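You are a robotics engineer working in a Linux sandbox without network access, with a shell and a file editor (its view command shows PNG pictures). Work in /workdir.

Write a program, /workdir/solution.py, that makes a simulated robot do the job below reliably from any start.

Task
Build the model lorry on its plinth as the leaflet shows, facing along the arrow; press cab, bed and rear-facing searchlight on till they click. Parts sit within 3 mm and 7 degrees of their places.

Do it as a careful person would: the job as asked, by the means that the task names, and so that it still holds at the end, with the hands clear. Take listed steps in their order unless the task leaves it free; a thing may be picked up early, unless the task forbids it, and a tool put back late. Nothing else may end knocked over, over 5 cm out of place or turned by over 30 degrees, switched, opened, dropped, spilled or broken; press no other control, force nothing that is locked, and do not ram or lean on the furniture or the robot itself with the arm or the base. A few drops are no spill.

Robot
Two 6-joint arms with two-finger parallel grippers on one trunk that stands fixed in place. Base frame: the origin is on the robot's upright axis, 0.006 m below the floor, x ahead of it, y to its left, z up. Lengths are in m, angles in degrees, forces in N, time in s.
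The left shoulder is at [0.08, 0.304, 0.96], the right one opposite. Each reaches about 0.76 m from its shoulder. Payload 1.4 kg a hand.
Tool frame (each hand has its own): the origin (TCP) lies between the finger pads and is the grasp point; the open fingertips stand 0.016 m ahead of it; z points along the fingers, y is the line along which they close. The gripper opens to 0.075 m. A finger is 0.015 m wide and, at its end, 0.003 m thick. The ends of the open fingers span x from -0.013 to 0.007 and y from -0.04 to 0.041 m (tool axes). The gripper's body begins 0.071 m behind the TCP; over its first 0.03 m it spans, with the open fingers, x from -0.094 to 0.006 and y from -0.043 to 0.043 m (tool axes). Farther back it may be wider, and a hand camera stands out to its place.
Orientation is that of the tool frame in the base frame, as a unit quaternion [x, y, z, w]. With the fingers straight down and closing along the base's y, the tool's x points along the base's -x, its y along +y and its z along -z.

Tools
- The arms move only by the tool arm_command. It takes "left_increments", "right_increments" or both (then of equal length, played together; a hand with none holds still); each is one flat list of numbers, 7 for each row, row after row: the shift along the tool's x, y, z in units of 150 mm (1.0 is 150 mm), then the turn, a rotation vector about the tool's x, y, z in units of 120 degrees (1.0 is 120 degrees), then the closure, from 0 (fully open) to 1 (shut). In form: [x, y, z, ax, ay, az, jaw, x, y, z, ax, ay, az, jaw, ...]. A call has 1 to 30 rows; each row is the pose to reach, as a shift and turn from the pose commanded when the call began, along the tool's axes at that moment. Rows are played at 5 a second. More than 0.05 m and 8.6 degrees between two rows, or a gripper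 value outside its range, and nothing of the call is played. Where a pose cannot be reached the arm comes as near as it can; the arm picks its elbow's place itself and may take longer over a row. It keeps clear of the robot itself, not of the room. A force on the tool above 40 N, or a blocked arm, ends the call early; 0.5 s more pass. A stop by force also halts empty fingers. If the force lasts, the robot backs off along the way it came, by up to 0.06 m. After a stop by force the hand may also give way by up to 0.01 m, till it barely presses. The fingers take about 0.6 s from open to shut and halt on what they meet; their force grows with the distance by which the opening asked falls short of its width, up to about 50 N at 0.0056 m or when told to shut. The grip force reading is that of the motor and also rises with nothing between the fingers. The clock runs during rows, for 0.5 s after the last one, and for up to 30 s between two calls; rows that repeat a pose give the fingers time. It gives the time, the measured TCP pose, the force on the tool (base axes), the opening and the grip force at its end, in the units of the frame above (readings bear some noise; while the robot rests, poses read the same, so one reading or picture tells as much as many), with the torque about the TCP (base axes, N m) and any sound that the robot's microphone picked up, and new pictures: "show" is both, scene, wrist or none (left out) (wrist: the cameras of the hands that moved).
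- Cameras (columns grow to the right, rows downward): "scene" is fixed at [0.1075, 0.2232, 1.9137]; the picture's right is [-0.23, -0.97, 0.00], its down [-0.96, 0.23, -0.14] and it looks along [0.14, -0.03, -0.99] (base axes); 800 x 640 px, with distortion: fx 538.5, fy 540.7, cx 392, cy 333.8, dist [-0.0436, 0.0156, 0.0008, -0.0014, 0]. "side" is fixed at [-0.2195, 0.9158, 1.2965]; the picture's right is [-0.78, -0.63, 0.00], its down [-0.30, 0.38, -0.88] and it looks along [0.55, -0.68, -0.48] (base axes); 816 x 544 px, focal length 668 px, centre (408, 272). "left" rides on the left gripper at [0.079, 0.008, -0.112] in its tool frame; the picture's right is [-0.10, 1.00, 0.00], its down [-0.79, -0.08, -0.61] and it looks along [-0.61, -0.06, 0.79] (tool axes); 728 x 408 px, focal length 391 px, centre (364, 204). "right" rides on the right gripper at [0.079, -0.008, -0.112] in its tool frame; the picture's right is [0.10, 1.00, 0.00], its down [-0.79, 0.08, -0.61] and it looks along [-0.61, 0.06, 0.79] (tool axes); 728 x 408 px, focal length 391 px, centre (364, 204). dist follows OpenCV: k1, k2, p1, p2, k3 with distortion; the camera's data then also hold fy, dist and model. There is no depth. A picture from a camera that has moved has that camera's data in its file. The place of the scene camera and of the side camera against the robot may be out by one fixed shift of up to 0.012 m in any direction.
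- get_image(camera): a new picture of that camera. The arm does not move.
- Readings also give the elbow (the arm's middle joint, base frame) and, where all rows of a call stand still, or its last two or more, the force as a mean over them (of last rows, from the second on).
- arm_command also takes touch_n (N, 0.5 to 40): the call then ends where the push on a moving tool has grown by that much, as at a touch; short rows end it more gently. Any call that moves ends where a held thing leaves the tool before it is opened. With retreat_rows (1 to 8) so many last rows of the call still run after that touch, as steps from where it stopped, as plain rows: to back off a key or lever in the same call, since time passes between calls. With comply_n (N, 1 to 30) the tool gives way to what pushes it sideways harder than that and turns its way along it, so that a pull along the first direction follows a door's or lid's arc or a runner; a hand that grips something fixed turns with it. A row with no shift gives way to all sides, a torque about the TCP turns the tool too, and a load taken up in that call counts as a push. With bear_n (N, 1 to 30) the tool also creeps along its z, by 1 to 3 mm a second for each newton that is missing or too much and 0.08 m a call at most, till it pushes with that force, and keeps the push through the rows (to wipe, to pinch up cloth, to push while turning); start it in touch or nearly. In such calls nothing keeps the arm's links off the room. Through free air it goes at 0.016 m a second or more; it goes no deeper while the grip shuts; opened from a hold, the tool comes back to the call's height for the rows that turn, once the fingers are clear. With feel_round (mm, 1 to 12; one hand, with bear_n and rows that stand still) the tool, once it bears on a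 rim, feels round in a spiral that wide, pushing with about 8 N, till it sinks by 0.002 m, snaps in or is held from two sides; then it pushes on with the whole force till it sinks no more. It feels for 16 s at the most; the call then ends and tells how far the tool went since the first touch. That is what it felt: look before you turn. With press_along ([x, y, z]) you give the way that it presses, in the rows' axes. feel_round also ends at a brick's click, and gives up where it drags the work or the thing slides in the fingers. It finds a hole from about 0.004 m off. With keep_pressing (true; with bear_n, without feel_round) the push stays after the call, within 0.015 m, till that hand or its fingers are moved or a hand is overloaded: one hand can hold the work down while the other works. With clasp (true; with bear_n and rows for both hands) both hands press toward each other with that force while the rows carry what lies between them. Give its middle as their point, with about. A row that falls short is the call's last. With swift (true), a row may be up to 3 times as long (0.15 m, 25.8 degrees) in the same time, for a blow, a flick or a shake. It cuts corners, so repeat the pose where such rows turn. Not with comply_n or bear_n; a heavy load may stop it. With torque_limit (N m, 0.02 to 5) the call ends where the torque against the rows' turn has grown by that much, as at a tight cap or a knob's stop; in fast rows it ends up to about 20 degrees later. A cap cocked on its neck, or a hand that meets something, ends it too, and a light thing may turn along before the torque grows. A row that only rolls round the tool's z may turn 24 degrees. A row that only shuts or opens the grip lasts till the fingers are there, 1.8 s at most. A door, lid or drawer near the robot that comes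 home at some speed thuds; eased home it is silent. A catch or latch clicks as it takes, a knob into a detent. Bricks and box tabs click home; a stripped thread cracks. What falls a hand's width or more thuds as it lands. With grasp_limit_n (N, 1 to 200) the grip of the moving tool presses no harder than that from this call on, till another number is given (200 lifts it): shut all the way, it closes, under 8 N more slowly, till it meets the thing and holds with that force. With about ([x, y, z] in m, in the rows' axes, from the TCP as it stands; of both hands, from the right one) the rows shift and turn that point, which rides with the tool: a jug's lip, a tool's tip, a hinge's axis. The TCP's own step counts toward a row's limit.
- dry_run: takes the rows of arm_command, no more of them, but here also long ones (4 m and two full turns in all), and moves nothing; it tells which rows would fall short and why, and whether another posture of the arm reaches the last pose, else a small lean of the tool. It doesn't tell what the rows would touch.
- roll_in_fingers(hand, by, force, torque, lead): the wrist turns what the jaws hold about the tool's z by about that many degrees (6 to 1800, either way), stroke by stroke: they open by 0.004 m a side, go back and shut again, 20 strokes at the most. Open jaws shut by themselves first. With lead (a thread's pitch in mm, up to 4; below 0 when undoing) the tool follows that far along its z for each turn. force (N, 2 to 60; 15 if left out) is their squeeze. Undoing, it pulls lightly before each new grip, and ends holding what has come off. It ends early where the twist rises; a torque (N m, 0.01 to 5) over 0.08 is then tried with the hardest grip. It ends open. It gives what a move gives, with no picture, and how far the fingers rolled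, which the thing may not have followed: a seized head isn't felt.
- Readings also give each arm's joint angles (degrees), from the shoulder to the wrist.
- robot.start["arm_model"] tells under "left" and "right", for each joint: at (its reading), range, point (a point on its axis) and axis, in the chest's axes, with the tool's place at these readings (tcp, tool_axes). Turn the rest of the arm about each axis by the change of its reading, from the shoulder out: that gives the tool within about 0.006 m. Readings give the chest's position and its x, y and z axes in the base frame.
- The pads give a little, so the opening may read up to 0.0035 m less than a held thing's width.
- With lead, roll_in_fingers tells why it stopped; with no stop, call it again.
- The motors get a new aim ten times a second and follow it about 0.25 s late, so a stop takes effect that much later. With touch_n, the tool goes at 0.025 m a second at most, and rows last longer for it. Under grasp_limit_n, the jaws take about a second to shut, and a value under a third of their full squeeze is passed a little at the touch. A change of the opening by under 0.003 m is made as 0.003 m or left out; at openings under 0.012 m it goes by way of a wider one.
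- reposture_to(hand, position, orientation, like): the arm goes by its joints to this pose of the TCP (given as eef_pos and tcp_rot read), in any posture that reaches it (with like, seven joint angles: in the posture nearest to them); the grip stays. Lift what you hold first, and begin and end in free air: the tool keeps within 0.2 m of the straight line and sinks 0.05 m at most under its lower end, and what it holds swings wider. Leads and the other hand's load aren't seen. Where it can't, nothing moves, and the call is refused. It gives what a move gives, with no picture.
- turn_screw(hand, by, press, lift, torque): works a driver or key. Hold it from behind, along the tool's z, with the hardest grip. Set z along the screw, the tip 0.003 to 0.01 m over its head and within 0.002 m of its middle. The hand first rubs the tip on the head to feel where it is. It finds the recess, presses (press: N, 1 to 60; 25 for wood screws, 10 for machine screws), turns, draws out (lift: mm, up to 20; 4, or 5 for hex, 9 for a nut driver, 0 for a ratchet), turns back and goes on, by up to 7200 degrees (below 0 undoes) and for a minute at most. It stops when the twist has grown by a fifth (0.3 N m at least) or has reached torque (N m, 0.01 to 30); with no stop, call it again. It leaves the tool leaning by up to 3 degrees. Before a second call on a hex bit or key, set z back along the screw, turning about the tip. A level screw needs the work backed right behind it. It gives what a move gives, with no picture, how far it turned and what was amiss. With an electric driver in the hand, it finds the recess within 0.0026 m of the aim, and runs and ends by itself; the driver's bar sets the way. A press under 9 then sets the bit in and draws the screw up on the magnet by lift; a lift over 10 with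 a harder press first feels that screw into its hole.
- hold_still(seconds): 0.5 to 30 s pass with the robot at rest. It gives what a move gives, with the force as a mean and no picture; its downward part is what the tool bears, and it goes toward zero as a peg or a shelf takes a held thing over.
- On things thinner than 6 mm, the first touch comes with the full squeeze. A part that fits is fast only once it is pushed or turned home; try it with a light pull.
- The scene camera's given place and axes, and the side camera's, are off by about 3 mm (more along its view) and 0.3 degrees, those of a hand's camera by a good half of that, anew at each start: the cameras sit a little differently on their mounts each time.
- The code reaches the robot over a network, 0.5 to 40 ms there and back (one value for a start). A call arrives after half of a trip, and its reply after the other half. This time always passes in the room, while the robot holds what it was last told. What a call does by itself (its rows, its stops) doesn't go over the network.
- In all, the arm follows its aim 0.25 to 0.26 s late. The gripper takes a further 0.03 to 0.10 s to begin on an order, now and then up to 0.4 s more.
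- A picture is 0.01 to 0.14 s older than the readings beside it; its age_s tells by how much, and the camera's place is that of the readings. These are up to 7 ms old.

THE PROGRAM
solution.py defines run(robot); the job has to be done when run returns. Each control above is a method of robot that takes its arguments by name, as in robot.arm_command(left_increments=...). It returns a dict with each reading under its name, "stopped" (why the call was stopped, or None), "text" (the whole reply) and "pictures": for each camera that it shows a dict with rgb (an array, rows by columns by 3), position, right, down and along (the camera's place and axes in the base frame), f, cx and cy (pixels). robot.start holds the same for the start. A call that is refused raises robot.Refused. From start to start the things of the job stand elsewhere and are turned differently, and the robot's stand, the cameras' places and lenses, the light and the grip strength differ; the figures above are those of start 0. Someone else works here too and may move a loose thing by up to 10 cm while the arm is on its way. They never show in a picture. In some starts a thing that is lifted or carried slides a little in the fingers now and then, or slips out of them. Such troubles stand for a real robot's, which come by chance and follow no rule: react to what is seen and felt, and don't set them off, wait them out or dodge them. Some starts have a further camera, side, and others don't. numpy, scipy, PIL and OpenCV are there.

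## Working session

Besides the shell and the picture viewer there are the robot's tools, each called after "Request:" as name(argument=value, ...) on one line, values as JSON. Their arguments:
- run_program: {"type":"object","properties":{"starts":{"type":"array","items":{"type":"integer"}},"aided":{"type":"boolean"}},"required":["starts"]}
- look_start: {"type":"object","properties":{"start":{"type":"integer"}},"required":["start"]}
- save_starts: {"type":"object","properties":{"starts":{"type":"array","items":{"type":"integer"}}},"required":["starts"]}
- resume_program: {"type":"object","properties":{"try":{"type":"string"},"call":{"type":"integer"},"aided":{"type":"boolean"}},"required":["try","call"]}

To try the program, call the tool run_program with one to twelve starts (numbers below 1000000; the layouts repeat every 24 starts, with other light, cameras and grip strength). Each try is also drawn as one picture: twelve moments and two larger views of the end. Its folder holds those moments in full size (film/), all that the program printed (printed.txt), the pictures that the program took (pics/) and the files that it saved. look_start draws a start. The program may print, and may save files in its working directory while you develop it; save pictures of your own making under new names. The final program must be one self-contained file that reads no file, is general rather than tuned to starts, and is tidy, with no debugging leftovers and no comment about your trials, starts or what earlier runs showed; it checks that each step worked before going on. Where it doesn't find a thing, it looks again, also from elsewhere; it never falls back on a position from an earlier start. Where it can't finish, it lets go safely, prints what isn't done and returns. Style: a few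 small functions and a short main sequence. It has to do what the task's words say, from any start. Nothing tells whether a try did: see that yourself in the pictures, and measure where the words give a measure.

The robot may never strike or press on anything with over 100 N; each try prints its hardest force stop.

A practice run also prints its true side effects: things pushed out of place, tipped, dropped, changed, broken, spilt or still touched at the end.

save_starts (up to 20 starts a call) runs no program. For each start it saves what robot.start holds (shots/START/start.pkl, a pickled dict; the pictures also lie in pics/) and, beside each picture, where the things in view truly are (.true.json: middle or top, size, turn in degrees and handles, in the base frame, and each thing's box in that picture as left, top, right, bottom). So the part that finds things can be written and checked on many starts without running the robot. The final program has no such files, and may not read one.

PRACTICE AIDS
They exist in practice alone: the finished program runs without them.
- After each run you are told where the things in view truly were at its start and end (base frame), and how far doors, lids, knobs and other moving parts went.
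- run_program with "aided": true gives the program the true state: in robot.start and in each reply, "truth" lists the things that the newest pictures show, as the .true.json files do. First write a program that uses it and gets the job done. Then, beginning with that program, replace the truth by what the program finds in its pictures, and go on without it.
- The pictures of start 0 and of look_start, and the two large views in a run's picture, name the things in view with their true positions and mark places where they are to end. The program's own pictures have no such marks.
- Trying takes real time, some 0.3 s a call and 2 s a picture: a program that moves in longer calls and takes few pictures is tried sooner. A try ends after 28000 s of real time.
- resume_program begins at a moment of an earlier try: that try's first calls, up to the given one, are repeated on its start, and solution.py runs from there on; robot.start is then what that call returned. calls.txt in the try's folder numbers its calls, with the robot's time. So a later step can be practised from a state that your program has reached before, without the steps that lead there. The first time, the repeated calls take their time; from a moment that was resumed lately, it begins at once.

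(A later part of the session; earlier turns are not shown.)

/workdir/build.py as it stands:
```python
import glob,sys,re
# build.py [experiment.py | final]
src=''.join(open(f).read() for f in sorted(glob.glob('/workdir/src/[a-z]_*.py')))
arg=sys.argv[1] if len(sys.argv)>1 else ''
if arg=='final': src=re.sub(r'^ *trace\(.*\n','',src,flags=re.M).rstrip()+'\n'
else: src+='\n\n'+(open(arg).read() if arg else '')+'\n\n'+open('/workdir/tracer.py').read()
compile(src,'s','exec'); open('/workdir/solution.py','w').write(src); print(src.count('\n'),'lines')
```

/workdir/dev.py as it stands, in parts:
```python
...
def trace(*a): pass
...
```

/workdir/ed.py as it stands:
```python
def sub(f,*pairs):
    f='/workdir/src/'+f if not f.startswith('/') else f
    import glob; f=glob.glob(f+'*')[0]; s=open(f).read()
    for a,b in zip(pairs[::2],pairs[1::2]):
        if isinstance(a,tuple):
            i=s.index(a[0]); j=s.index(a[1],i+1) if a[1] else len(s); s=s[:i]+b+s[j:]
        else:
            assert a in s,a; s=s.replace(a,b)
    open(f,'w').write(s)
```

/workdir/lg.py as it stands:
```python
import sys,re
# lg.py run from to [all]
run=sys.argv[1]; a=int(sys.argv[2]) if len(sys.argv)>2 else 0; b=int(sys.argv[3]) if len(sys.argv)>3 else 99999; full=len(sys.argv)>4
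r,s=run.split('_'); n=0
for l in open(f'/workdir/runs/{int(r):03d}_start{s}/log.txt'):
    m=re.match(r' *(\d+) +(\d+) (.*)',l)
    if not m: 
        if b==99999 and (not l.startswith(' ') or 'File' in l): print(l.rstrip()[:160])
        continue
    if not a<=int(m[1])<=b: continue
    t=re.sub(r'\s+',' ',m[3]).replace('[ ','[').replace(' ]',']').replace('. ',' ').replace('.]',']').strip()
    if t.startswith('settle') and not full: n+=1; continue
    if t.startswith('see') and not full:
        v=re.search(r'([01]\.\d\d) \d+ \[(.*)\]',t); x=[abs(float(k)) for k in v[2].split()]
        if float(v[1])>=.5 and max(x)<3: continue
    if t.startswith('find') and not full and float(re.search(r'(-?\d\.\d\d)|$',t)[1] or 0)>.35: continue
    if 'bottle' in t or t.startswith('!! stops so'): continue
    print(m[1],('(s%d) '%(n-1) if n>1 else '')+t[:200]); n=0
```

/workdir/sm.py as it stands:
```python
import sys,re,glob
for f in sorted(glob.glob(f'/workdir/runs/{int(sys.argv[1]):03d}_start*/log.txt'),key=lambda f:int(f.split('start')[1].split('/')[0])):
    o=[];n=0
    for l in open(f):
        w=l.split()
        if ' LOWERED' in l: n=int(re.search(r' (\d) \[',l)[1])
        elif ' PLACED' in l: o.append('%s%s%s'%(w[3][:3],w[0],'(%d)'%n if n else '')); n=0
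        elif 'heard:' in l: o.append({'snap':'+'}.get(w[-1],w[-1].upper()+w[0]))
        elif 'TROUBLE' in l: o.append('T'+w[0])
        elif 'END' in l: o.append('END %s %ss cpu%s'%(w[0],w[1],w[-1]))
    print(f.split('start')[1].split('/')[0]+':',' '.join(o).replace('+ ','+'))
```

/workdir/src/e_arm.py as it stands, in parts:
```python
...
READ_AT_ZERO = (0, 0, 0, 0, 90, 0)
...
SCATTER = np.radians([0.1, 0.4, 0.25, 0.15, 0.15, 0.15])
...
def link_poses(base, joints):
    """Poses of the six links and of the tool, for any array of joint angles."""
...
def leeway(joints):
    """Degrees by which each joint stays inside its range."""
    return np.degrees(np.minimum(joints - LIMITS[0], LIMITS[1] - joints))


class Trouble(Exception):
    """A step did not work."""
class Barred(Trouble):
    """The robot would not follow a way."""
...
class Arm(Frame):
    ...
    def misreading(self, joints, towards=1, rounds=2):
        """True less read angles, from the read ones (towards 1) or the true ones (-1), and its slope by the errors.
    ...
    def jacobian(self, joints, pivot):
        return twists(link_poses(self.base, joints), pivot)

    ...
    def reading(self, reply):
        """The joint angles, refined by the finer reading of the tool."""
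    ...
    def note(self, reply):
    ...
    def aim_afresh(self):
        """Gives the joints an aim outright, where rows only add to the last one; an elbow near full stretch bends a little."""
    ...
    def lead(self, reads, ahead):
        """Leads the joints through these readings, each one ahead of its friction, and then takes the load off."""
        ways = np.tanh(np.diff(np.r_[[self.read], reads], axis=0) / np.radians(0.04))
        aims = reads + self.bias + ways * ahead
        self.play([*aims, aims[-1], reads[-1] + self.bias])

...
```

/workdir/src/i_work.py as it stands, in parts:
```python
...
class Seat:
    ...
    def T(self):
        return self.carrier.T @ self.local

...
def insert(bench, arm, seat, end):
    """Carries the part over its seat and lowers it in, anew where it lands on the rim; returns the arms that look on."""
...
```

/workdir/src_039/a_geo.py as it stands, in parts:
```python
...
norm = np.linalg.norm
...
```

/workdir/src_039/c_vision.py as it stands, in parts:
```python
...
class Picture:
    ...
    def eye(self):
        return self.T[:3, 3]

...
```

View /tmp/v.png

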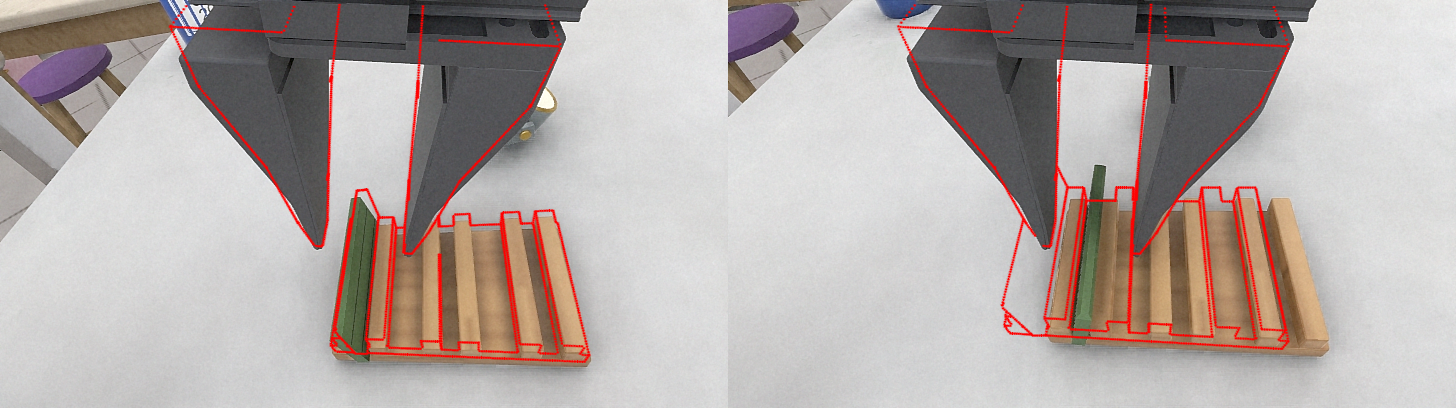

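```bash
cd /workdir && cat > /tmp/x.py <<'E'
from ed import sub
sub('e_',('    def aim_afresh','    def lead('),'''    def aim_afresh(self):
        """Gives the joints an aim outright; an elbow near full stretch, from where rows are not followed, bends a little."""
        aim = self.read + self.bias + max(0.55 - self.read[2], 0) * np.array([0, -0.65, 1, -0.35, 0, 0])
        tool, like = link_poses(self.base, aim)[-1], np.insert(np.degrees(aim * self.mirror) + READ_AT_ZERO, 2, 0)
        with contextlib.suppress(self.robot.Refused):
            reply = self.robot.reposture_to(hand=self.side, position=(tool[:3, 3] / 1000).tolist(), like=like.tolist(),
                                            orientation=Rotation.from_matrix(tool[:3, :3]).as_quat().tolist())
            self.aim = self.reading(reply) if reply["stopped"] else aim
            self.note(reply)
            trace("AFRESH", np.degrees(self.read))

''','''            if "fall short" in self.robot.dry_run(**order)["text"]:
''','''            if "fall short" in self.robot.dry_run(**order)["text"]:
                if self.read[2] < 0.45:
                    self.aim_afresh()
''','''            self.aim = self.reading(reply) if reply["stopped"] else rows[0]
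            self.note(reply)
            if reply["stopped"]:
                raise Trouble(f"the {self.side} arm was stopped: {reply['stopped']}")
''','''            fell_short = "out of reach" in reply["text"]
            self.aim = self.reading(reply) if reply["stopped"] or fell_short else rows[0]
            self.note(reply)
            if reply["stopped"]:
                raise Trouble(f"the {self.side} arm was stopped: {reply['stopped']}")
            if fell_short:
                self.aim_afresh()
                raise Barred(f"the {self.side} arm did not get there")
''',('            A = (weights @ self.jacobian','            step += (step'),'''            slope = np.eye(6) + (self.misreading(self.read + 0.01 * np.eye(6))[0] - self.misread).T / 0.01
            A = (weights @ self.jacobian(self.joints, self.T[:3, 3]) @ slope) * self.SUBSETS[:, None]
            steps = np.linalg.solve(A.swapaxes(1, 2) @ A + 30 * np.eye(6), A.swapaxes(1, 2)) @ miss
            cramped = (leeway(self.read + 1.2 * steps) < np.minimum(leeway(self.read), (1, 1, 7, 1, 1, 1))).any(1)
            left = norm(miss - np.einsum("sij,sj->si", A, steps), axis=1) + 3 * cramped
            step = steps[(norm(A * SCATTER, axis=(1, 2)) + left + 20 * np.maximum(left - 0.75 - 0.03 * count, 0)).argmin()]
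            step, before = step / max(np.abs(step).max() / 0.06, 1) * (np.abs(step) > 1e-6), self.read
''')
E
python3 - < /tmp/x.py; grep -h "out of reach" runs/0[234]*/log.txt | grep -v dry | wc -l; grep -c "!! dry" runs/03[789]*/log.txt runs/040*/log.txt | grep -v ":0"; python3 lg.py 40_133 311 335 | cut -c1-150; python3 lg.py 40_133 389 520 | cut -c1-150 | grep -v "hover\|sunk"; python3 lg.py 40_600006 40 60 | cut -c1-150
```

```text
2
runs/037_start159/log.txt:1
runs/040_start51/log.txt:23
runs/040_start600006/log.txt:33
321 PLAN radiator 13.6 [('l', 62.2, 38)]
330 (s5) see l radiator 0.28 132 [-0.1 -0.4 0.9 0 -0.1 0]
330 TROUBLE the radiator is not where it was
400 TROUBLE no way to bring the cab to its place
413 PLAN cab 56.7 [('r', 66.2, 53), ('r', 59, 48), ('r', 59, 38), ('l', 59, 0)]
415 see r cab 0.76 716 [0.7 8.6 0 0.2 0.3 0.5]
425 (s7) see r cab 0.84 693 [0.1 21.1 0 0.1 -0.1 1.5]
438 (s9) gripped 67.8 66.2 [-2.7 -0.6 0.2 -0.6 0.6 -0.1]
440 see r cab 0.13 900 [-0.5 -0.7 0.9 -0 1 0.3]
440 HELD cab 0.28 0.19 [10.4 -2.3 3 0.7 23.7 -2.3]
442 see r cab 0.15 816 [-0.7 -0.4 1.2 0.2 1 0.1]
442 HELD cab 0.24 0.19 [-0.1 -1.8 -1.6 2.3 -3.2 -2.2]
444 see r cab 0.13 820 [-0.8 -0.3 1.6 0.3 1.5 0.1]
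444 HELD cab 0.24 0.18 [2.6 -1.5 -0.7 1.7 2.3 -2.2]
446 (s1) see r cab 0.15 786 [-0.8 -0.4 1.5 0.1 0.7 0.2]
446 HELD cab 0.24 0.18 [3.4 -1.7 -0.2 1.1 4.8 -1.9]
451 shaken [4.6 -2.7 5.1 -0.1 -1.6 0.5]
452 see r cab 0.15 776 [0.1 -1.1 -0.5 -0.6 -1.3 0.4]
452 HELD cab 0.24 0.18 [0.4 -1.5 -0.5 0.6 -3.6 -1.4]
452 LOWERED cab 0 [4.6 -2.7 5.1 -0.1 -1.6 0.5]
454 see r cab 0.13 826 [-0.8 -0.3 1.1 0.3 1.3 0.1]
454 HELD cab 0.23 0.18 [2 -1.4 -1.7 0.2 1.7 -2.3]
459 (s4) see r cab 0.15 822 [-0.9 -0.4 1 0.4 1.6 0.1]
459 HELD cab 0.25 0.19 [2.5 -1.7 -0.8 1.2 2.7 -2.4]
464 (s4) see r cab 0.14 824 [-0.7 -0.5 1.1 0.2 1 0.2]
464 HELD cab 0.25 0.19 [2.3 -1.9 -0.7 1.5 2.7 -2]
469 (s4) see r cab 0.14 836 [-0.8 -0.5 1 0.4 1.5 0.2]
469 HELD cab 0.26 0.19 [1 -1.7 -1.5 1.6 -1.4 -2.9]
476 shaken [5.6 -1.4 5.2 -0 -1.3 0.3]
477 see r cab 0.14 830 [-0.7 -0.4 0.9 0.2 0.8 0.2]
477 HELD cab 0.24 0.19 [3 -1.8 -0.3 1 4.7 -1.6]
477 LOWERED cab 1 [5.6 -1.4 5.2 -0 -1.3 0.3]
489 PLAN cab 24.1 [('r', 59, 67)]
492 see r cab 0.74 461 [-3.1 5.7 -0.2 0.3 0.4 0.6]
496 (s2) see r cab 0.77 505 [0.8 -4.2 0.2 0.1 -0 -0.2]
508 (s9) doubted
508 see r cab 0.88 678 [-2 10.7 -2.9 0.6 0.7 4.8]
508 TROUBLE the cab is not where it was
52 PLAN axle 3.7 [('l', 12, 0)]
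55 see l axle 0.02 430 [-0.1 -0.3 0.2 -0 -0 -0]
55 TROUBLE the axle is not where it was
60 gone axle -0.04
```

```bash
cd /workdir && python3 build.py
```

```text
2316 lines
```

Request:
run_program(starts=[51,133,2401,2404,2407,2410,2413,2414,2415,2416,2419,2420])

```text
start 51: the program ran to its end; ended at 1743 s after 1653 calls; force stops 0; side effects: none; picture: runs/043_start51/film.png
truly, at the start (base frame, m): wheel axle middle [0.319, 0.488, 0.759], turned 99.0 degrees; wheel axle middle [0.605, 0.239, 0.759], turned -158.0 degrees; wheel axle middle [0.508, 0.607, 0.759], turned -90.0 degrees; lorry chassis middle [0.322, 0.323, 0.755], turned 86.0 degrees; model radiator middle [0.466, -0.178, 0.758], turned -79.0 degrees; lorry bonnet middle [0.364, 0.138, 0.756], turned -122.0 degrees; spare wheel middle [0.499, 0.489, 0.745], turned 117.0 degrees; side board middle [0.63, -0.062, 0.76], turned -66.0 degrees; side board middle [0.663, -0.048, 0.76], turned -66.0 degrees; tail board middle [0.696, -0.033, 0.76], turned -66.0 degrees; lorry cab middle [0.391, -0.299, 0.761], turned -85.0 degrees; lorry bed middle [0.322, -0.126, 0.763], turned 92.0 degrees; searchlight middle [0.656, -0.225, 0.755], turned -21.0 degrees
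truly, at the end (base frame, m): wheel axle middle [0.495, 0.069, 0.773], turned 95.0 degrees; wheel axle middle [0.481, 0.234, 0.773], turned -85.0 degrees; wheel axle middle [0.491, 0.117, 0.773], turned -85.0 degrees; lorry chassis middle [0.486, 0.161, 0.784], turned -85.0 degrees; model radiator middle [0.478, 0.263, 0.813], turned -86.0 degrees; lorry bonnet middle [0.48, 0.23, 0.811], turned -85.0 degrees; spare wheel middle [0.493, 0.078, 0.816], turned 75.0 degrees; side board middle [0.531, 0.102, 0.823], turned -85.0 degrees; side board middle [0.451, 0.096, 0.823], turned -85.0 degrees; tail board middle [0.496, 0.042, 0.823], turned 5.0 degrees; lorry cab middle [0.484, 0.185, 0.826], turned -85.0 degrees; lorry bed middle [0.492, 0.096, 0.818], turned -85.0 degrees; searchlight middle [0.49, 0.117, 0.855], turned -85.0 degrees
The lorry is built.

start 133: the program ran to its end; ended at 1935 s after 1797 calls; force stops 0; side effects: none; picture: runs/043_start133/film.png
truly, at the start (base frame, m): wheel axle middle [0.649, 0.213, 0.768], turned 22.0 degrees; wheel axle middle [0.588, 0.469, 0.768], turned -170.0 degrees; wheel axle middle [0.47, 0.427, 0.768], turned 148.0 degrees; lorry chassis middle [0.353, 0.392, 0.765], turned -83.0 degrees; model radiator middle [0.641, 0.015, 0.767], turned -32.0 degrees; lorry bonnet middle [0.388, 0.124, 0.765], turned -141.0 degrees; spare wheel middle [0.392, 0.227, 0.754], turned 50.0 degrees; side board middle [0.511, -0.208, 0.769], turned -87.0 degrees; side board middle [0.547, -0.206, 0.769], turned -87.0 degrees; tail board middle [0.583, -0.204, 0.769], turned -87.0 degrees; lorry cab middle [0.743, -0.242, 0.771], turned 83.0 degrees; lorry bed middle [0.424, -0.064, 0.772],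 turned 19.0 degrees; searchlight middle [0.495, -0.337, 0.765], turned -155.0 degrees; slotted block middle [0.547, -0.206, 0.756], turned -87.0 degrees
truly, at the end (base frame, m): wheel axle middle [0.533, 0.196, 0.782], turned 94.0 degrees; wheel axle middle [0.54, 0.08, 0.782], turned 93.0 degrees; wheel axle middle [0.542, 0.032, 0.782], turned 93.0 degrees; lorry chassis middle [0.537, 0.124, 0.794], turned -87.0 degrees; model radiator middle [0.532, 0.227, 0.822], turned -87.0 degrees; lorry bonnet middle [0.534, 0.193, 0.82], turned -87.0 degrees; spare wheel middle [0.541, 0.041, 0.825], turned -51.0 degrees; side board middle [0.5, 0.06, 0.832], turned -87.0 degrees; side board middle [0.581, 0.064, 0.832], turned -87.0 degrees; tail board middle [0.542, 0.005, 0.832], turned 3.0 degrees; lorry cab middle [0.536, 0.148, 0.835], turned -87.0 degrees; lorry bed middle [0.54, 0.059, 0.827], turned -87.0 degrees; searchlight middle [0.539, 0.08, 0.864], turned -87.0 degrees
Setback: no way to bring the cab to its place
The lorry is built.

start 2401: the program ran to its end; ended at 1853 s after 1706 calls; force stops 0; side effects: none; picture: runs/043_start2401/film.png
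truly, at the start (base frame, m): wheel axle middle [0.447, 0.292, 0.77], turned -84.0 degrees; wheel axle middle [0.526, 0.418, 0.77], turned 82.0 degrees; wheel axle middle [0.536, 0.543, 0.77], turned -153.0 degrees; lorry chassis middle [0.283, 0.43, 0.766], turned -75.0 degrees; model radiator middle [0.258, 0.067, 0.769], turned 108.0 degrees; lorry bonnet middle [0.363, 0.044, 0.767], turned -103.0 degrees; spare wheel middle [0.555, 0.157, 0.756], turned 174.0 degrees; side board middle [0.56, -0.186, 0.771], turned -89.0 degrees; side board middle [0.596, -0.185, 0.771], turned -89.0 degrees; tail board middle [0.632, -0.184, 0.771], turned -89.0 degrees; lorry cab middle [0.433, -0.193, 0.773], turned -6.0 degrees; lorry bed middle [0.3, -0.131, 0.774], turned 69.0 degrees; searchlight middle [0.459, -0.293, 0.767], turned -76.0 degrees; slotted block middle [0.596, -0.185, 0.757], turned -89.0 degrees
truly, at the end (base frame, m): wheel axle middle [0.447, 0.169, 0.784], turned -86.0 degrees; wheel axle middle [0.46, 0.005, 0.784], turned 94.0 degrees; wheel axle middle [0.456, 0.053, 0.784], turned -86.0 degrees; lorry chassis middle [0.452, 0.097, 0.795], turned -86.0 degrees; model radiator middle [0.444, 0.199, 0.824], turned -86.0 degrees; lorry bonnet middle [0.446, 0.166, 0.822], turned -86.0 degrees; spare wheel middle [0.458, 0.014, 0.827], turned 150.0 degrees; side board middle [0.496, 0.037, 0.834], turned -86.0 degrees; side board middle [0.416, 0.032, 0.834], turned -86.0 degrees; tail board middle [0.46, -0.021, 0.834], turned -176.0 degrees; lorry cab middle [0.45, 0.121, 0.837], turned -86.0 degrees; lorry bed middle [0.457, 0.032, 0.829], turned -86.0 degrees; searchlight middle [0.455, 0.054, 0.866], turned -86.0 degrees
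Setback: the fingers do not get round the cab
Setback: the fingers do not get round the cab
Setback: the fingers do not get round the bed
The lorry is built.

start 2404: the program ran to its end; ended at 1934 s after 1876 calls; force stops 0; side effects: none; picture: runs/043_start2404/film.png
truly, at the start (base frame, m): wheel axle middle [0.392, -0.114, 0.769], turned -122.0 degrees; wheel axle middle [0.751, 0.241, 0.769], turned 173.0 degrees; wheel axle middle [0.618, 0.121, 0.769], turned 24.0 degrees; lorry chassis middle [0.536, 0.345, 0.766], turned -84.0 degrees; model radiator middle [0.416, -0.482, 0.768], turned 94.0 degrees; lorry bonnet middle [0.637, -0.17, 0.766], turned -136.0 degrees; spare wheel middle [0.485, 0.128, 0.755], turned -151.0 degrees; side board middle [0.505, -0.342, 0.77], turned -90.0 degrees; side board middle [0.541, -0.342, 0.77], turned -90.0 degrees; tail board middle [0.577, -0.343, 0.77], turned -90.0 degrees; lorry cab middle [0.52, -0.471, 0.772], turned 157.0 degrees; lorry bed middle [0.399, -0.26, 0.773], turned -65.0 degrees; searchlight middle [0.295, -0.419, 0.766], turned -113.0 degrees; slotted block middle [0.541, -0.342, 0.757], turned -90.0 degrees
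truly, at the end (base frame, m): 
Setback: the grip on the axle failed
Setback: no way to bring the axle to its place
Setback: no way to bring the axle to its place
The lorry is built.

start 2407: the program ran to its end; ended at 1482 s after 1342 calls; force stops 0; side effects: none; picture: runs/043_start2407/film.png
truly, at the start (base frame, m): wheel axle middle [0.314, 0.082, 0.757], turned -143.0 degrees; wheel axle middle [0.51, 0.362, 0.757], turned 126.0 degrees; wheel axle middle [0.489, 0.262, 0.757], turned -74.0 degrees; lorry chassis middle [0.325, 0.309, 0.754], turned -93.0 degrees; model radiator middle [0.471, -0.237, 0.756], turned 166.0 degrees; lorry bonnet middle [0.585, -0.323, 0.754], turned 70.0 degrees; spare wheel middle [0.242, -0.042, 0.743], turned -178.0 degrees; side board middle [0.37, -0.368, 0.758], turned -79.0 degrees; side board middle [0.405, -0.361, 0.758], turned -79.0 degrees; tail board middle [0.441, -0.355, 0.758], turned -79.0 degrees; lorry cab middle [0.306, -0.487, 0.76], turned -174.0 degrees; lorry bed middle [0.202, -0.417, 0.761], turned 94.0 degrees; searchlight middle [0.298, -0.113, 0.754], turned -8.0 degrees; slotted block middle [0.405, -0.361, 0.745], turned -79.0 degrees; leaflet middle [0.715, -0.005, 0.869], turned -105.0 degrees
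truly, at the end (base frame, m): wheel axle middle [0.45, 0.025, 0.771], turned -96.0 degrees; wheel axle middle [0.437, -0.09, 0.771], turned -96.0 degrees; wheel axle middle [0.431, -0.138, 0.771], turned -96.0 degrees; lorry chassis middle [0.441, -0.046, 0.783], turned -96.0 degrees; model radiator middle [0.452, 0.055, 0.811], turned -96.0 degrees; lorry bonnet middle [0.448, 0.023, 0.809], turned 84.0 degrees; spare wheel middle [0.431, -0.13, 0.814], turned 69.0 degrees; side board middle [0.394, -0.104, 0.821], turned 83.0 degrees; side board middle [0.473, -0.114, 0.821], turned 83.0 degrees; tail board middle [0.428, -0.165, 0.821], turned -7.0 degrees; lorry cab middle [0.444, -0.023, 0.824], turned -96.0 degrees; lorry bed middle [0.434, -0.111, 0.816], turned -97.0 degrees; searchlight middle [0.436, -0.09, 0.853], turned -97.0 degrees
The lorry is built.

start 2410: the program ran to its end; ended at 1688 s after 1520 calls; force stops 0; side effects: none; picture: runs/043_start2410/film.png
truly, at the start (base frame, m): wheel axle middle [0.466, 0.401, 0.758], turned 25.0 degrees; wheel axle middle [0.329, 0.168, 0.758], turned -84.0 degrees; wheel axle middle [0.363, 0.601, 0.758], turned 3.0 degrees; lorry chassis middle [0.231, 0.4, 0.754], turned -82.0 degrees; model radiator middle [0.444, -0.199, 0.757], turned -77.0 degrees; lorry bonnet middle [0.375, 0.087, 0.755], turned 86.0 degrees; spare wheel middle [0.238, 0.118, 0.744], turned -53.0 degrees; side board middle [0.559, -0.129, 0.759], turned -69.0 degrees; side board middle [0.593, -0.116, 0.759], turned -69.0 degrees; tail board middle [0.626, -0.103, 0.759], turned -69.0 degrees; lorry cab middle [0.448, -0.093, 0.761], turned 18.0 degrees; lorry bed middle [0.313, -0.091, 0.762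], turned 132.0 degrees; searchlight middle [0.476, -0.279, 0.755], turned -147.0 degrees
truly, at the end (base frame, m): wheel axle middle [0.471, 0.083, 0.772], turned 99.0 degrees; wheel axle middle [0.444, 0.244, 0.772], turned -81.0 degrees; wheel axle middle [0.463, 0.13, 0.772], turned -81.0 degrees; lorry chassis middle [0.455, 0.174, 0.783], turned -81.0 degrees; model radiator middle [0.438, 0.275, 0.812], turned -81.0 degrees; lorry bonnet middle [0.444, 0.243, 0.81], turned 99.0 degrees; spare wheel middle [0.468, 0.091, 0.815], turned 74.0 degrees; side board middle [0.426, 0.105, 0.822], turned -81.0 degrees; side board middle [0.504, 0.119, 0.822], turned -81.0 degrees; tail board middle [0.474, 0.056, 0.822], turned 10.0 degrees; lorry cab middle [0.451, 0.197, 0.825], turned -81.0 degrees; lorry bed middle [0.466, 0.109, 0.817], turned -81.0 degrees; searchlight middle [0.462, 0.131, 0.854], turned -80.0 degrees
The lorry is built.

start 2413: the program ran to its end; ended at 1758 s after 1590 calls; force stops 0; side effects: none; picture: runs/043_start2413/film.png
truly, at the start (base frame, m): wheel axle middle [0.602, 0.16, 0.764], turned 22.0 degrees; wheel axle middle [0.541, 0.416, 0.764], turned -170.0 degrees; wheel axle middle [0.423, 0.374, 0.764], turned 148.0 degrees; lorry chassis middle [0.306, 0.339, 0.761], turned -83.0 degrees; model radiator middle [0.594, -0.037, 0.763], turned -32.0 degrees; lorry bonnet middle [0.341, 0.071, 0.761], turned -141.0 degrees; spare wheel middle [0.345, 0.174, 0.75], turned 50.0 degrees; side board middle [0.464, -0.26, 0.765], turned -87.0 degrees; side board middle [0.5, -0.259, 0.765], turned -87.0 degrees; tail board middle [0.536, -0.257, 0.765], turned -87.0 degrees; lorry cab middle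 [0.696, -0.295, 0.767], turned 83.0 degrees; lorry bed middle [0.377, -0.117, 0.768], turned 19.0 degrees; searchlight middle [0.448, -0.39, 0.761], turned -155.0 degrees; slotted block middle [0.5, -0.259, 0.752], turned -87.0 degrees
truly, at the end (base frame, m): wheel axle middle [0.486, 0.144, 0.779], turned 93.0 degrees; wheel axle middle [0.492, 0.028, 0.779], turned 93.0 degrees; wheel axle middle [0.495, -0.019, 0.779], turned -87.0 degrees; lorry chassis middle [0.489, 0.073, 0.79], turned -87.0 degrees; model radiator middle [0.483, 0.175, 0.819], turned -87.0 degrees; lorry bonnet middle [0.485, 0.142, 0.817], turned -87.0 degrees; spare wheel middle [0.494, -0.011, 0.822], turned -34.0 degrees; side board middle [0.453, 0.007, 0.829], turned -86.0 degrees; side board middle [0.533, 0.013, 0.829], turned -86.0 degrees; tail board middle [0.497, -0.046, 0.829], turned -176.0 degrees; lorry cab middle [0.488, 0.096, 0.832], turned -86.0 degrees; lorry bed middle [0.493, 0.007, 0.824], turned -86.0 degrees; searchlight middle [0.492, 0.029, 0.861], turned -85.0 degrees
Setback: the axle is not where it was
Setback: the radiator is not where it was
The lorry is built.

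start 2414: the program ran to its end; ended at 1668 s after 1522 calls; force stops 0; side effects: none; picture: runs/043_start2414/film.png
truly, at the start (base frame, m): wheel axle middle [0.476, 0.592, 0.765], turned -67.0 degrees; wheel axle middle [0.418, 0.419, 0.765], turned -177.0 degrees; wheel axle middle [0.257, 0.635, 0.765], turned -27.0 degrees; lorry chassis middle [0.292, 0.357, 0.762], turned -92.0 degrees; model radiator middle [0.441, -0.351, 0.764], turned 157.0 degrees; lorry bonnet middle [0.612, -0.221, 0.762], turned -2.0 degrees; spare wheel middle [0.512, -0.023, 0.751], turned -51.0 degrees; side board middle [0.498, -0.121, 0.766], turned -101.0 degrees; side board middle [0.534, -0.128, 0.766], turned -101.0 degrees; tail board middle [0.569, -0.134, 0.766], turned -101.0 degrees; lorry cab middle [0.323, -0.192, 0.768], turned 83.0 degrees; lorry bed middle [0.322, 0.121, 0.769], turned 175.0 degrees; searchlight middle [0.314, -0.085, 0.762], turned 74.0 degrees; leaflet middle [0.676, 0.265, 0.877], turned -98.0 degrees; slotted block middle [0.534, -0.128, 0.753], turned -101.0 degrees
truly, at the end (base frame, m): wheel axle middle [0.468, 0.099, 0.779], turned -81.0 degrees; wheel axle middle [0.444, 0.262, 0.779], turned 99.0 degrees; wheel axle middle [0.461, 0.147, 0.779], turned -81.0 degrees; lorry chassis middle [0.454, 0.19, 0.791], turned -81.0 degrees; model radiator middle [0.438, 0.291, 0.819], turned -81.0 degrees; lorry bonnet middle [0.443, 0.258, 0.817], turned 99.0 degrees; spare wheel middle [0.466, 0.107, 0.822], turned -60.0 degrees; side board middle [0.503, 0.134, 0.829], turned -82.0 degrees; side board middle [0.424, 0.122, 0.829], turned -82.0 degrees; tail board middle [0.471, 0.072, 0.829], turned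 -172.0 degrees; lorry cab middle [0.45, 0.213, 0.832], turned -81.0 degrees; lorry bed middle [0.464, 0.125, 0.824], turned -82.0 degrees; searchlight middle [0.461, 0.147, 0.861], turned -82.0 degrees
The lorry is built.

start 2415: the program ran to its end; ended at 1448 s after 1218 calls; force stops 0; side effects: none; picture: runs/043_start2415/film.png
truly, at the start (base frame, m): wheel axle middle [0.316, -0.002, 0.767], turned -23.0 degrees; wheel axle middle [0.614, 0.147, 0.767], turned -117.0 degrees; wheel axle middle [0.49, 0.041, 0.767], turned 25.0 degrees; lorry chassis middle [0.284, 0.308, 0.763], turned -114.0 degrees; model radiator middle [0.258, -0.565, 0.766], turned 29.0 degrees; lorry bonnet middle [0.475, -0.307, 0.764], turned -13.0 degrees; spare wheel middle [0.25, 0.103, 0.753], turned 53.0 degrees; side board middle [0.363, -0.421, 0.768], turned -111.0 degrees; side board middle [0.397, -0.433, 0.768], turned -111.0 degrees; tail board middle [0.431, -0.446, 0.768], turned -111.0 degrees; lorry cab middle [0.225, -0.374, 0.77], turned -38.0 degrees; lorry bed middle [0.272, -0.141, 0.772], turned 70.0 degrees; searchlight middle [0.317, -0.26, 0.764], turned -70.0 degrees; slotted block middle [0.397, -0.433, 0.754], turned -111.0 degrees; leaflet middle [0.694, -0.14, 0.879], turned -104.0 degrees
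truly, at the end (base frame, m): wheel axle middle [0.411, -0.034, 0.781], turned -98.0 degrees; wheel axle middle [0.395, -0.149, 0.781], turned -98.0 degrees; wheel axle middle [0.389, -0.196, 0.781], turned 82.0 degrees; lorry chassis middle [0.402, -0.105, 0.792], turned -98.0 degrees; model radiator middle [0.416, -0.003, 0.821], turned -98.0 degrees; lorry bonnet middle [0.411, -0.036, 0.819], turned -98.0 degrees; spare wheel middle [0.39, -0.187, 0.824], turned 113.0 degrees; side board middle [0.433, -0.173, 0.831], turned 82.0 degrees; side board middle [0.353, -0.161, 0.831], turned 82.0 degrees; tail board middle [0.386, -0.223, 0.831], turned -8.0 degrees; lorry cab middle [0.405, -0.081, 0.834], turned -98.0 degrees; lorry bed middle [0.393, -0.17, 0.826], turned -98.0 degrees; searchlight middle [0.396, -0.149, 0.863], turned -98.0 degrees; slotted block middle [0.395, -0.432, 0.754], turned -111.0 degrees
The lorry is built.

start 2416: the program ran to its end; ended at 1680 s after 1566 calls; force stops 0; side effects: none; picture: runs/043_start2416/film.png
truly, at the start (base frame, m): wheel axle middle [0.57, 0.233, 0.758], turned 145.0 degrees; wheel axle middle [0.465, 0.222, 0.758], turned 23.0 degrees; wheel axle middle [0.604, 0.358, 0.758], turned 11.0 degrees; lorry chassis middle [0.334, 0.277, 0.755], turned -81.0 degrees; model radiator middle [0.536, -0.178, 0.757], turned 163.0 degrees; lorry bonnet middle [0.402, -0.159, 0.755], turned -92.0 degrees; spare wheel middle [0.367, 0.111, 0.744], turned 170.0 degrees; side board middle [0.534, -0.302, 0.759], turned -111.0 degrees; side board middle [0.568, -0.314, 0.759], turned -111.0 degrees; tail board middle [0.602, -0.327, 0.759], turned -111.0 degrees; lorry cab middle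 [0.379, -0.405, 0.761], turned -145.0 degrees; lorry bed middle [0.339, -0.003, 0.762], turned 22.0 degrees; searchlight middle [0.552, -0.428, 0.755], turned -132.0 degrees; slotted block middle [0.568, -0.314, 0.746], turned -111.0 degrees
truly, at the end (base frame, m): wheel axle middle [0.505, -0.102, 0.772], turned 91.0 degrees; wheel axle middle [0.501, 0.062, 0.772], turned 91.0 degrees; wheel axle middle [0.504, -0.054, 0.772], turned 91.0 degrees; lorry chassis middle [0.502, -0.011, 0.784], turned -89.0 degrees; model radiator middle [0.499, 0.092, 0.812], turned -90.0 degrees; lorry bonnet middle [0.5, 0.059, 0.81], turned -87.0 degrees; spare wheel middle [0.504, -0.095, 0.816], turned 144.0 degrees; side board middle [0.543, -0.073, 0.823], turned -89.0 degrees; side board middle [0.464, -0.075, 0.823], turned 91.0 degrees; tail board middle [0.506, -0.13, 0.823], turned -179.0 degrees; lorry cab middle [0.502, 0.013, 0.826], turned -88.0 degrees; lorry bed middle [0.504, -0.076, 0.818], turned -89.0 degrees; searchlight middle [0.503, -0.055, 0.854], turned -88.0 degrees
The lorry is built.

start 2419: the program ran to its end; ended at 1705 s after 1584 calls; force stops 0; side effects: none; picture: runs/043_start2419/film.png
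truly, at the start (base frame, m): wheel axle middle [0.639, -0.016, 0.759], turned -96.0 degrees; wheel axle middle [0.458, 0.056, 0.759], turned -95.0 degrees; wheel axle middle [0.623, 0.158, 0.759], turned -26.0 degrees; lorry chassis middle [0.462, 0.261, 0.755], turned -119.0 degrees; model radiator middle [0.566, -0.327, 0.758], turned -94.0 degrees; lorry bonnet middle [0.277, -0.555, 0.756], turned -22.0 degrees; spare wheel middle [0.367, -0.075, 0.745], turned 84.0 degrees; side board middle [0.489, -0.412, 0.76], turned -125.0 degrees; side board middle [0.518, -0.432, 0.76], turned -125.0 degrees; tail board middle [0.548, -0.453, 0.76], turned -125.0 degrees; lorry cab middle [0.47, -0.572, 0.762], turned -120.0 degrees; lorry bed middle [0.364, -0.413, 0.763], turned 32.0 degrees; searchlight middle [0.374, -0.241, 0.756], turned -5.0 degrees; slotted block middle [0.518, -0.432, 0.746], turned -125.0 degrees
truly, at the end (base frame, m): wheel axle middle [0.536, -0.087, 0.773], turned -102.0 degrees; wheel axle middle [0.502, -0.248, 0.773], turned -102.0 degrees; wheel axle middle [0.511, -0.2, 0.773], turned -102.0 degrees; lorry chassis middle [0.52, -0.158, 0.784], turned -102.0 degrees; model radiator middle [0.541, -0.058, 0.813], turned -101.0 degrees; lorry bonnet middle [0.535, -0.09, 0.811], turned 79.0 degrees; spare wheel middle [0.502, -0.24, 0.816], turned -87.0 degrees; side board middle [0.546, -0.228, 0.823], turned 78.0 degrees; side board middle [0.468, -0.212, 0.823], turned -102.0 degrees; tail board middle [0.495, -0.275, 0.823], turned -12.0 degrees; lorry cab middle [0.525, -0.135, 0.826], turned -101.0 degrees; lorry bed middle [0.507, -0.222, 0.818], turned -102.0 degrees; searchlight middle [0.511, -0.201, 0.855], turned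 -101.0 degrees
Setback: the fingers do not get round the searchlight
Setback: the fingers do not get round the searchlight
The lorry is built.

start 2420: the program ran to its end; ended at 1605 s after 1464 calls; force stops 0; side effects: none; picture: runs/043_start2420/film.png
truly, at the start (base frame, m): wheel axle middle [0.372, 0.442, 0.756], turned 38.0 degrees; wheel axle middle [0.29, 0.292, 0.756], turned 18.0 degrees; wheel axle middle [0.354, 0.564, 0.756], turned -166.0 degrees; lorry chassis middle [0.15, 0.564, 0.753], turned -49.0 degrees; model radiator middle [0.44, -0.271, 0.755], turned 102.0 degrees; lorry bonnet middle [0.303, -0.224, 0.753], turned 164.0 degrees; spare wheel middle [0.373, 0.003, 0.742], turned -3.0 degrees; side board middle [0.467, -0.066, 0.757], turned -106.0 degrees; side board middle [0.502, -0.076, 0.757], turned -106.0 degrees; tail board middle [0.536, -0.086, 0.757], turned -106.0 degrees; lorry cab middle [0.304, 0.109, 0.759], turned 21.0 degrees; lorry bed middle [0.36, -0.101, 0.76], turned 9.0 degrees; searchlight middle [0.476, 0.036, 0.753], turned -83.0 degrees; slotted block middle [0.502, -0.076, 0.744], turned -106.0 degrees
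truly, at the end (base frame, m): wheel axle middle [0.423, 0.126, 0.77], turned 103.0 degrees; wheel axle middle [0.385, 0.286, 0.77], turned 103.0 degrees; wheel axle middle [0.412, 0.173, 0.77], turned 103.0 degrees; lorry chassis middle [0.401, 0.216, 0.782], turned -77.0 degrees; model radiator middle [0.378, 0.315, 0.81], turned -78.0 degrees; lorry bonnet middle [0.385, 0.283, 0.808], turned -77.0 degrees; spare wheel middle [0.42, 0.134, 0.814], turned 25.0 degrees; side board middle [0.454, 0.163, 0.821], turned 104.0 degrees; side board middle [0.377, 0.145, 0.821], turned -77.0 degrees; tail board middle [0.428, 0.099, 0.821], turned -166.0 degrees; lorry cab middle [0.396, 0.238, 0.824], turned -76.0 degrees; lorry bed middle [0.416, 0.152, 0.816], turned -76.0 degrees; searchlight middle [0.411, 0.173, 0.852], turned -77.0 degrees
The lorry is built.
```

```bash
cd /workdir && ls && ls runs | tail -30 && python3 sm.py 43 2>&1 | tail -60
```

```text
all4.sh
an1.py
an10.py
an11.py
an12.py
an13.py
an14.py
an2.py
an3.py
an4.py
an5.py
an6.py
an7.py
an8.py
an9.py
avg.py
ba.py
ba2.py
base0.py
bm.py
bm1.pkl
bm2.pkl
build.py
cal0.py
cal1.py
cal2.py
cal3.py
cal4.py
cal5.py
cal6.py
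cal7.py
crop.py
db.pkl
dev.py
dims.json
dims2.json
ed.py
ex1.py
ex2.py
ex3.py
ex4.py
ex5.py
ex6.py
exp_block.py
exp_drop.py
exp_rep.py
exp_weak.py
fing.py
fp.py
held.py
hv.py
ins.py
jd.py
k0.py
k1.py
lay.py
lf.py
lf2.py
lg.py
lv.py
mkbench.py
mkdb.py
mont.py
newfit.py
o1
o2
obs1.pkl
obs2.pkl
obs_14_0.pkl
obs_14_1.pkl
obs_14_14.pkl
obs_14_19.pkl
obs_14_2.pkl
obs_14_5.pkl
obs_14_8.pkl
obs_14_9.pkl
off.py
ortho.py
ov.py
pics
plot.py
pm.py
pm2.py
rp.py
runs
shots
show.py
sm.py
solution.py
src
src_013
src_014
src_015
src_018
src_019
src_030
src_032
src_039
stand.py
stand2.py
start0
sync.py
t1.py
t10.py
t11.py
t12.py
t13.py
t14.py
t15.py
t16.py
t17.py
t18.py
t19.py
t2.py
t20.py
t21.py
t22.py
t23.py
t24.py
t25.py
t3.py
t30.py
t31.py
t32.py
t33.py
t34.py
t35.py
t36.py
t4.py
t4b.py
t4c.py
t5.py
t6.py
t7.py
t8.py
t9.py
tracer.py
unused.py
v
variants.txt
views.py
vw.py
w4.py
why.py
x1.py
x2.py
x3.py
zv.py
039_start1010
039_start14
039_start27
039_start3
039_start312002
039_start456003
039_start528005
039_start82
040_start1046
040_start133
040_start14
040_start27
040_start3
040_start51
040_start600006
040_start634
041_start600006
042_start51
043_start133
043_start2401
043_start2404
043_start2407
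043_start2410
043_start2413
043_start2414
043_start2415
043_start2416
043_start2419
043_start2420
043_start51
51: axl93 axl136 axl187 cha249 bon300 rad355 +cab431 +bed532 spa579 sid704 sid761 tai813 +sea918 END 973 1814s cpu221
133: axl122 axl169 axl215 cha265 bon322 rad374 T386 +cab546 +bed623 spa671 sid782(1) sid863 tai917 +sea978 END 1056 1923s cpu262
2401: axl103 axl146 axl194 cha249 bon301 rad347 T371 T414 +cab519 T581 +bed655 spa739 sid811 sid868 tai921 +sea975 END 1000 1700s cpu116
2404: axl119 axl177 T204 T221 T236 axl370(1) cha483 bon544 rad634 +cab716 +bed800 spa850 sid917 sid974 tai1029 +sea1084 END 1095 1768s cpu117
2407: axl94 axl138 axl183 cha229 bon281 rad330 +cab389 +bed471 spa519 sid580 sid636 tai684 +sea779 END 801 1386s cpu102
2410: axl86 axl137 axl181 cha242 bon287 rad339 +cab446 +bed508 spa557 sid667 sid728 tai783 +sea841 END 899 1730s cpu203
2413: axl115 T128 axl182 axl230 cha284 bon341 T365 rad419 +cab518 +bed610 spa665 sid751 sid807 tai854 +sea909 END 931 1609s cpu107
2414: axl97 axl145 axl193 cha248 bon337 rad427 +cab486 +bed536 spa587 sid656 sid728 tai785 +sea888 END 903 1574s cpu112
2415: axl113 axl161 axl205 cha259 bon309 rad355 +cab439 +bed494 spa540 sid590 sid636 tai685 +sea733 END 740 1426s cpu115
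2416: axl105 axl148 axl197 cha248 bon296 rad421(1) +cab488 +bed554 spa606 sid675 sid740 tai797 sea875 +sea900 END 917 1596s cpu104
2419: axl95 axl143 axl192 cha253 bon320 rad374 +cab439 +bed507 spa556 sid618 sid674 tai742 T769 T801 +sea908 END 931 1525s cpu105
2420: axl97 axl136 axl185 cha230 bon280 rad360 +cab461 +bed523 spa567 sid634 sid697 tai759 +sea855 END 872 1603s cpu109
```

View /workdir/runs/043_start2404/film.png

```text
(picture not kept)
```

```bash
cd /workdir && python3 lg.py 43_2401 347 440 | cut -c1-220 | head -80
```

```text
347 doubted
347 see r chassis 0.85 522 [-1.4 -0.7 -3.6 2.4 0.7 -0.4]
347 PLACED radiator [[True, True], [True, True]] lorry [0.2 1.9 0.5] [0.6 -0.9 -0.5 0.1 -1 0]
356 PLAN cab 20.6 [('r', 59, 38), ('l', 59, 0)]
371 (s10) TROUBLE the fingers do not get round the cab
384 PLAN cab 20.6 [('l', 59, 38), ('l', 59, 0)]
414 (s21) TROUBLE the fingers do not get round the cab
427 PLAN cab 21.9 [('r', 59, 12), ('r', 59, 18)]
437 (s5) gripped 57.4 59 [-0.2 -0.3 -0.7 0.1 0.6 -0.2]
```

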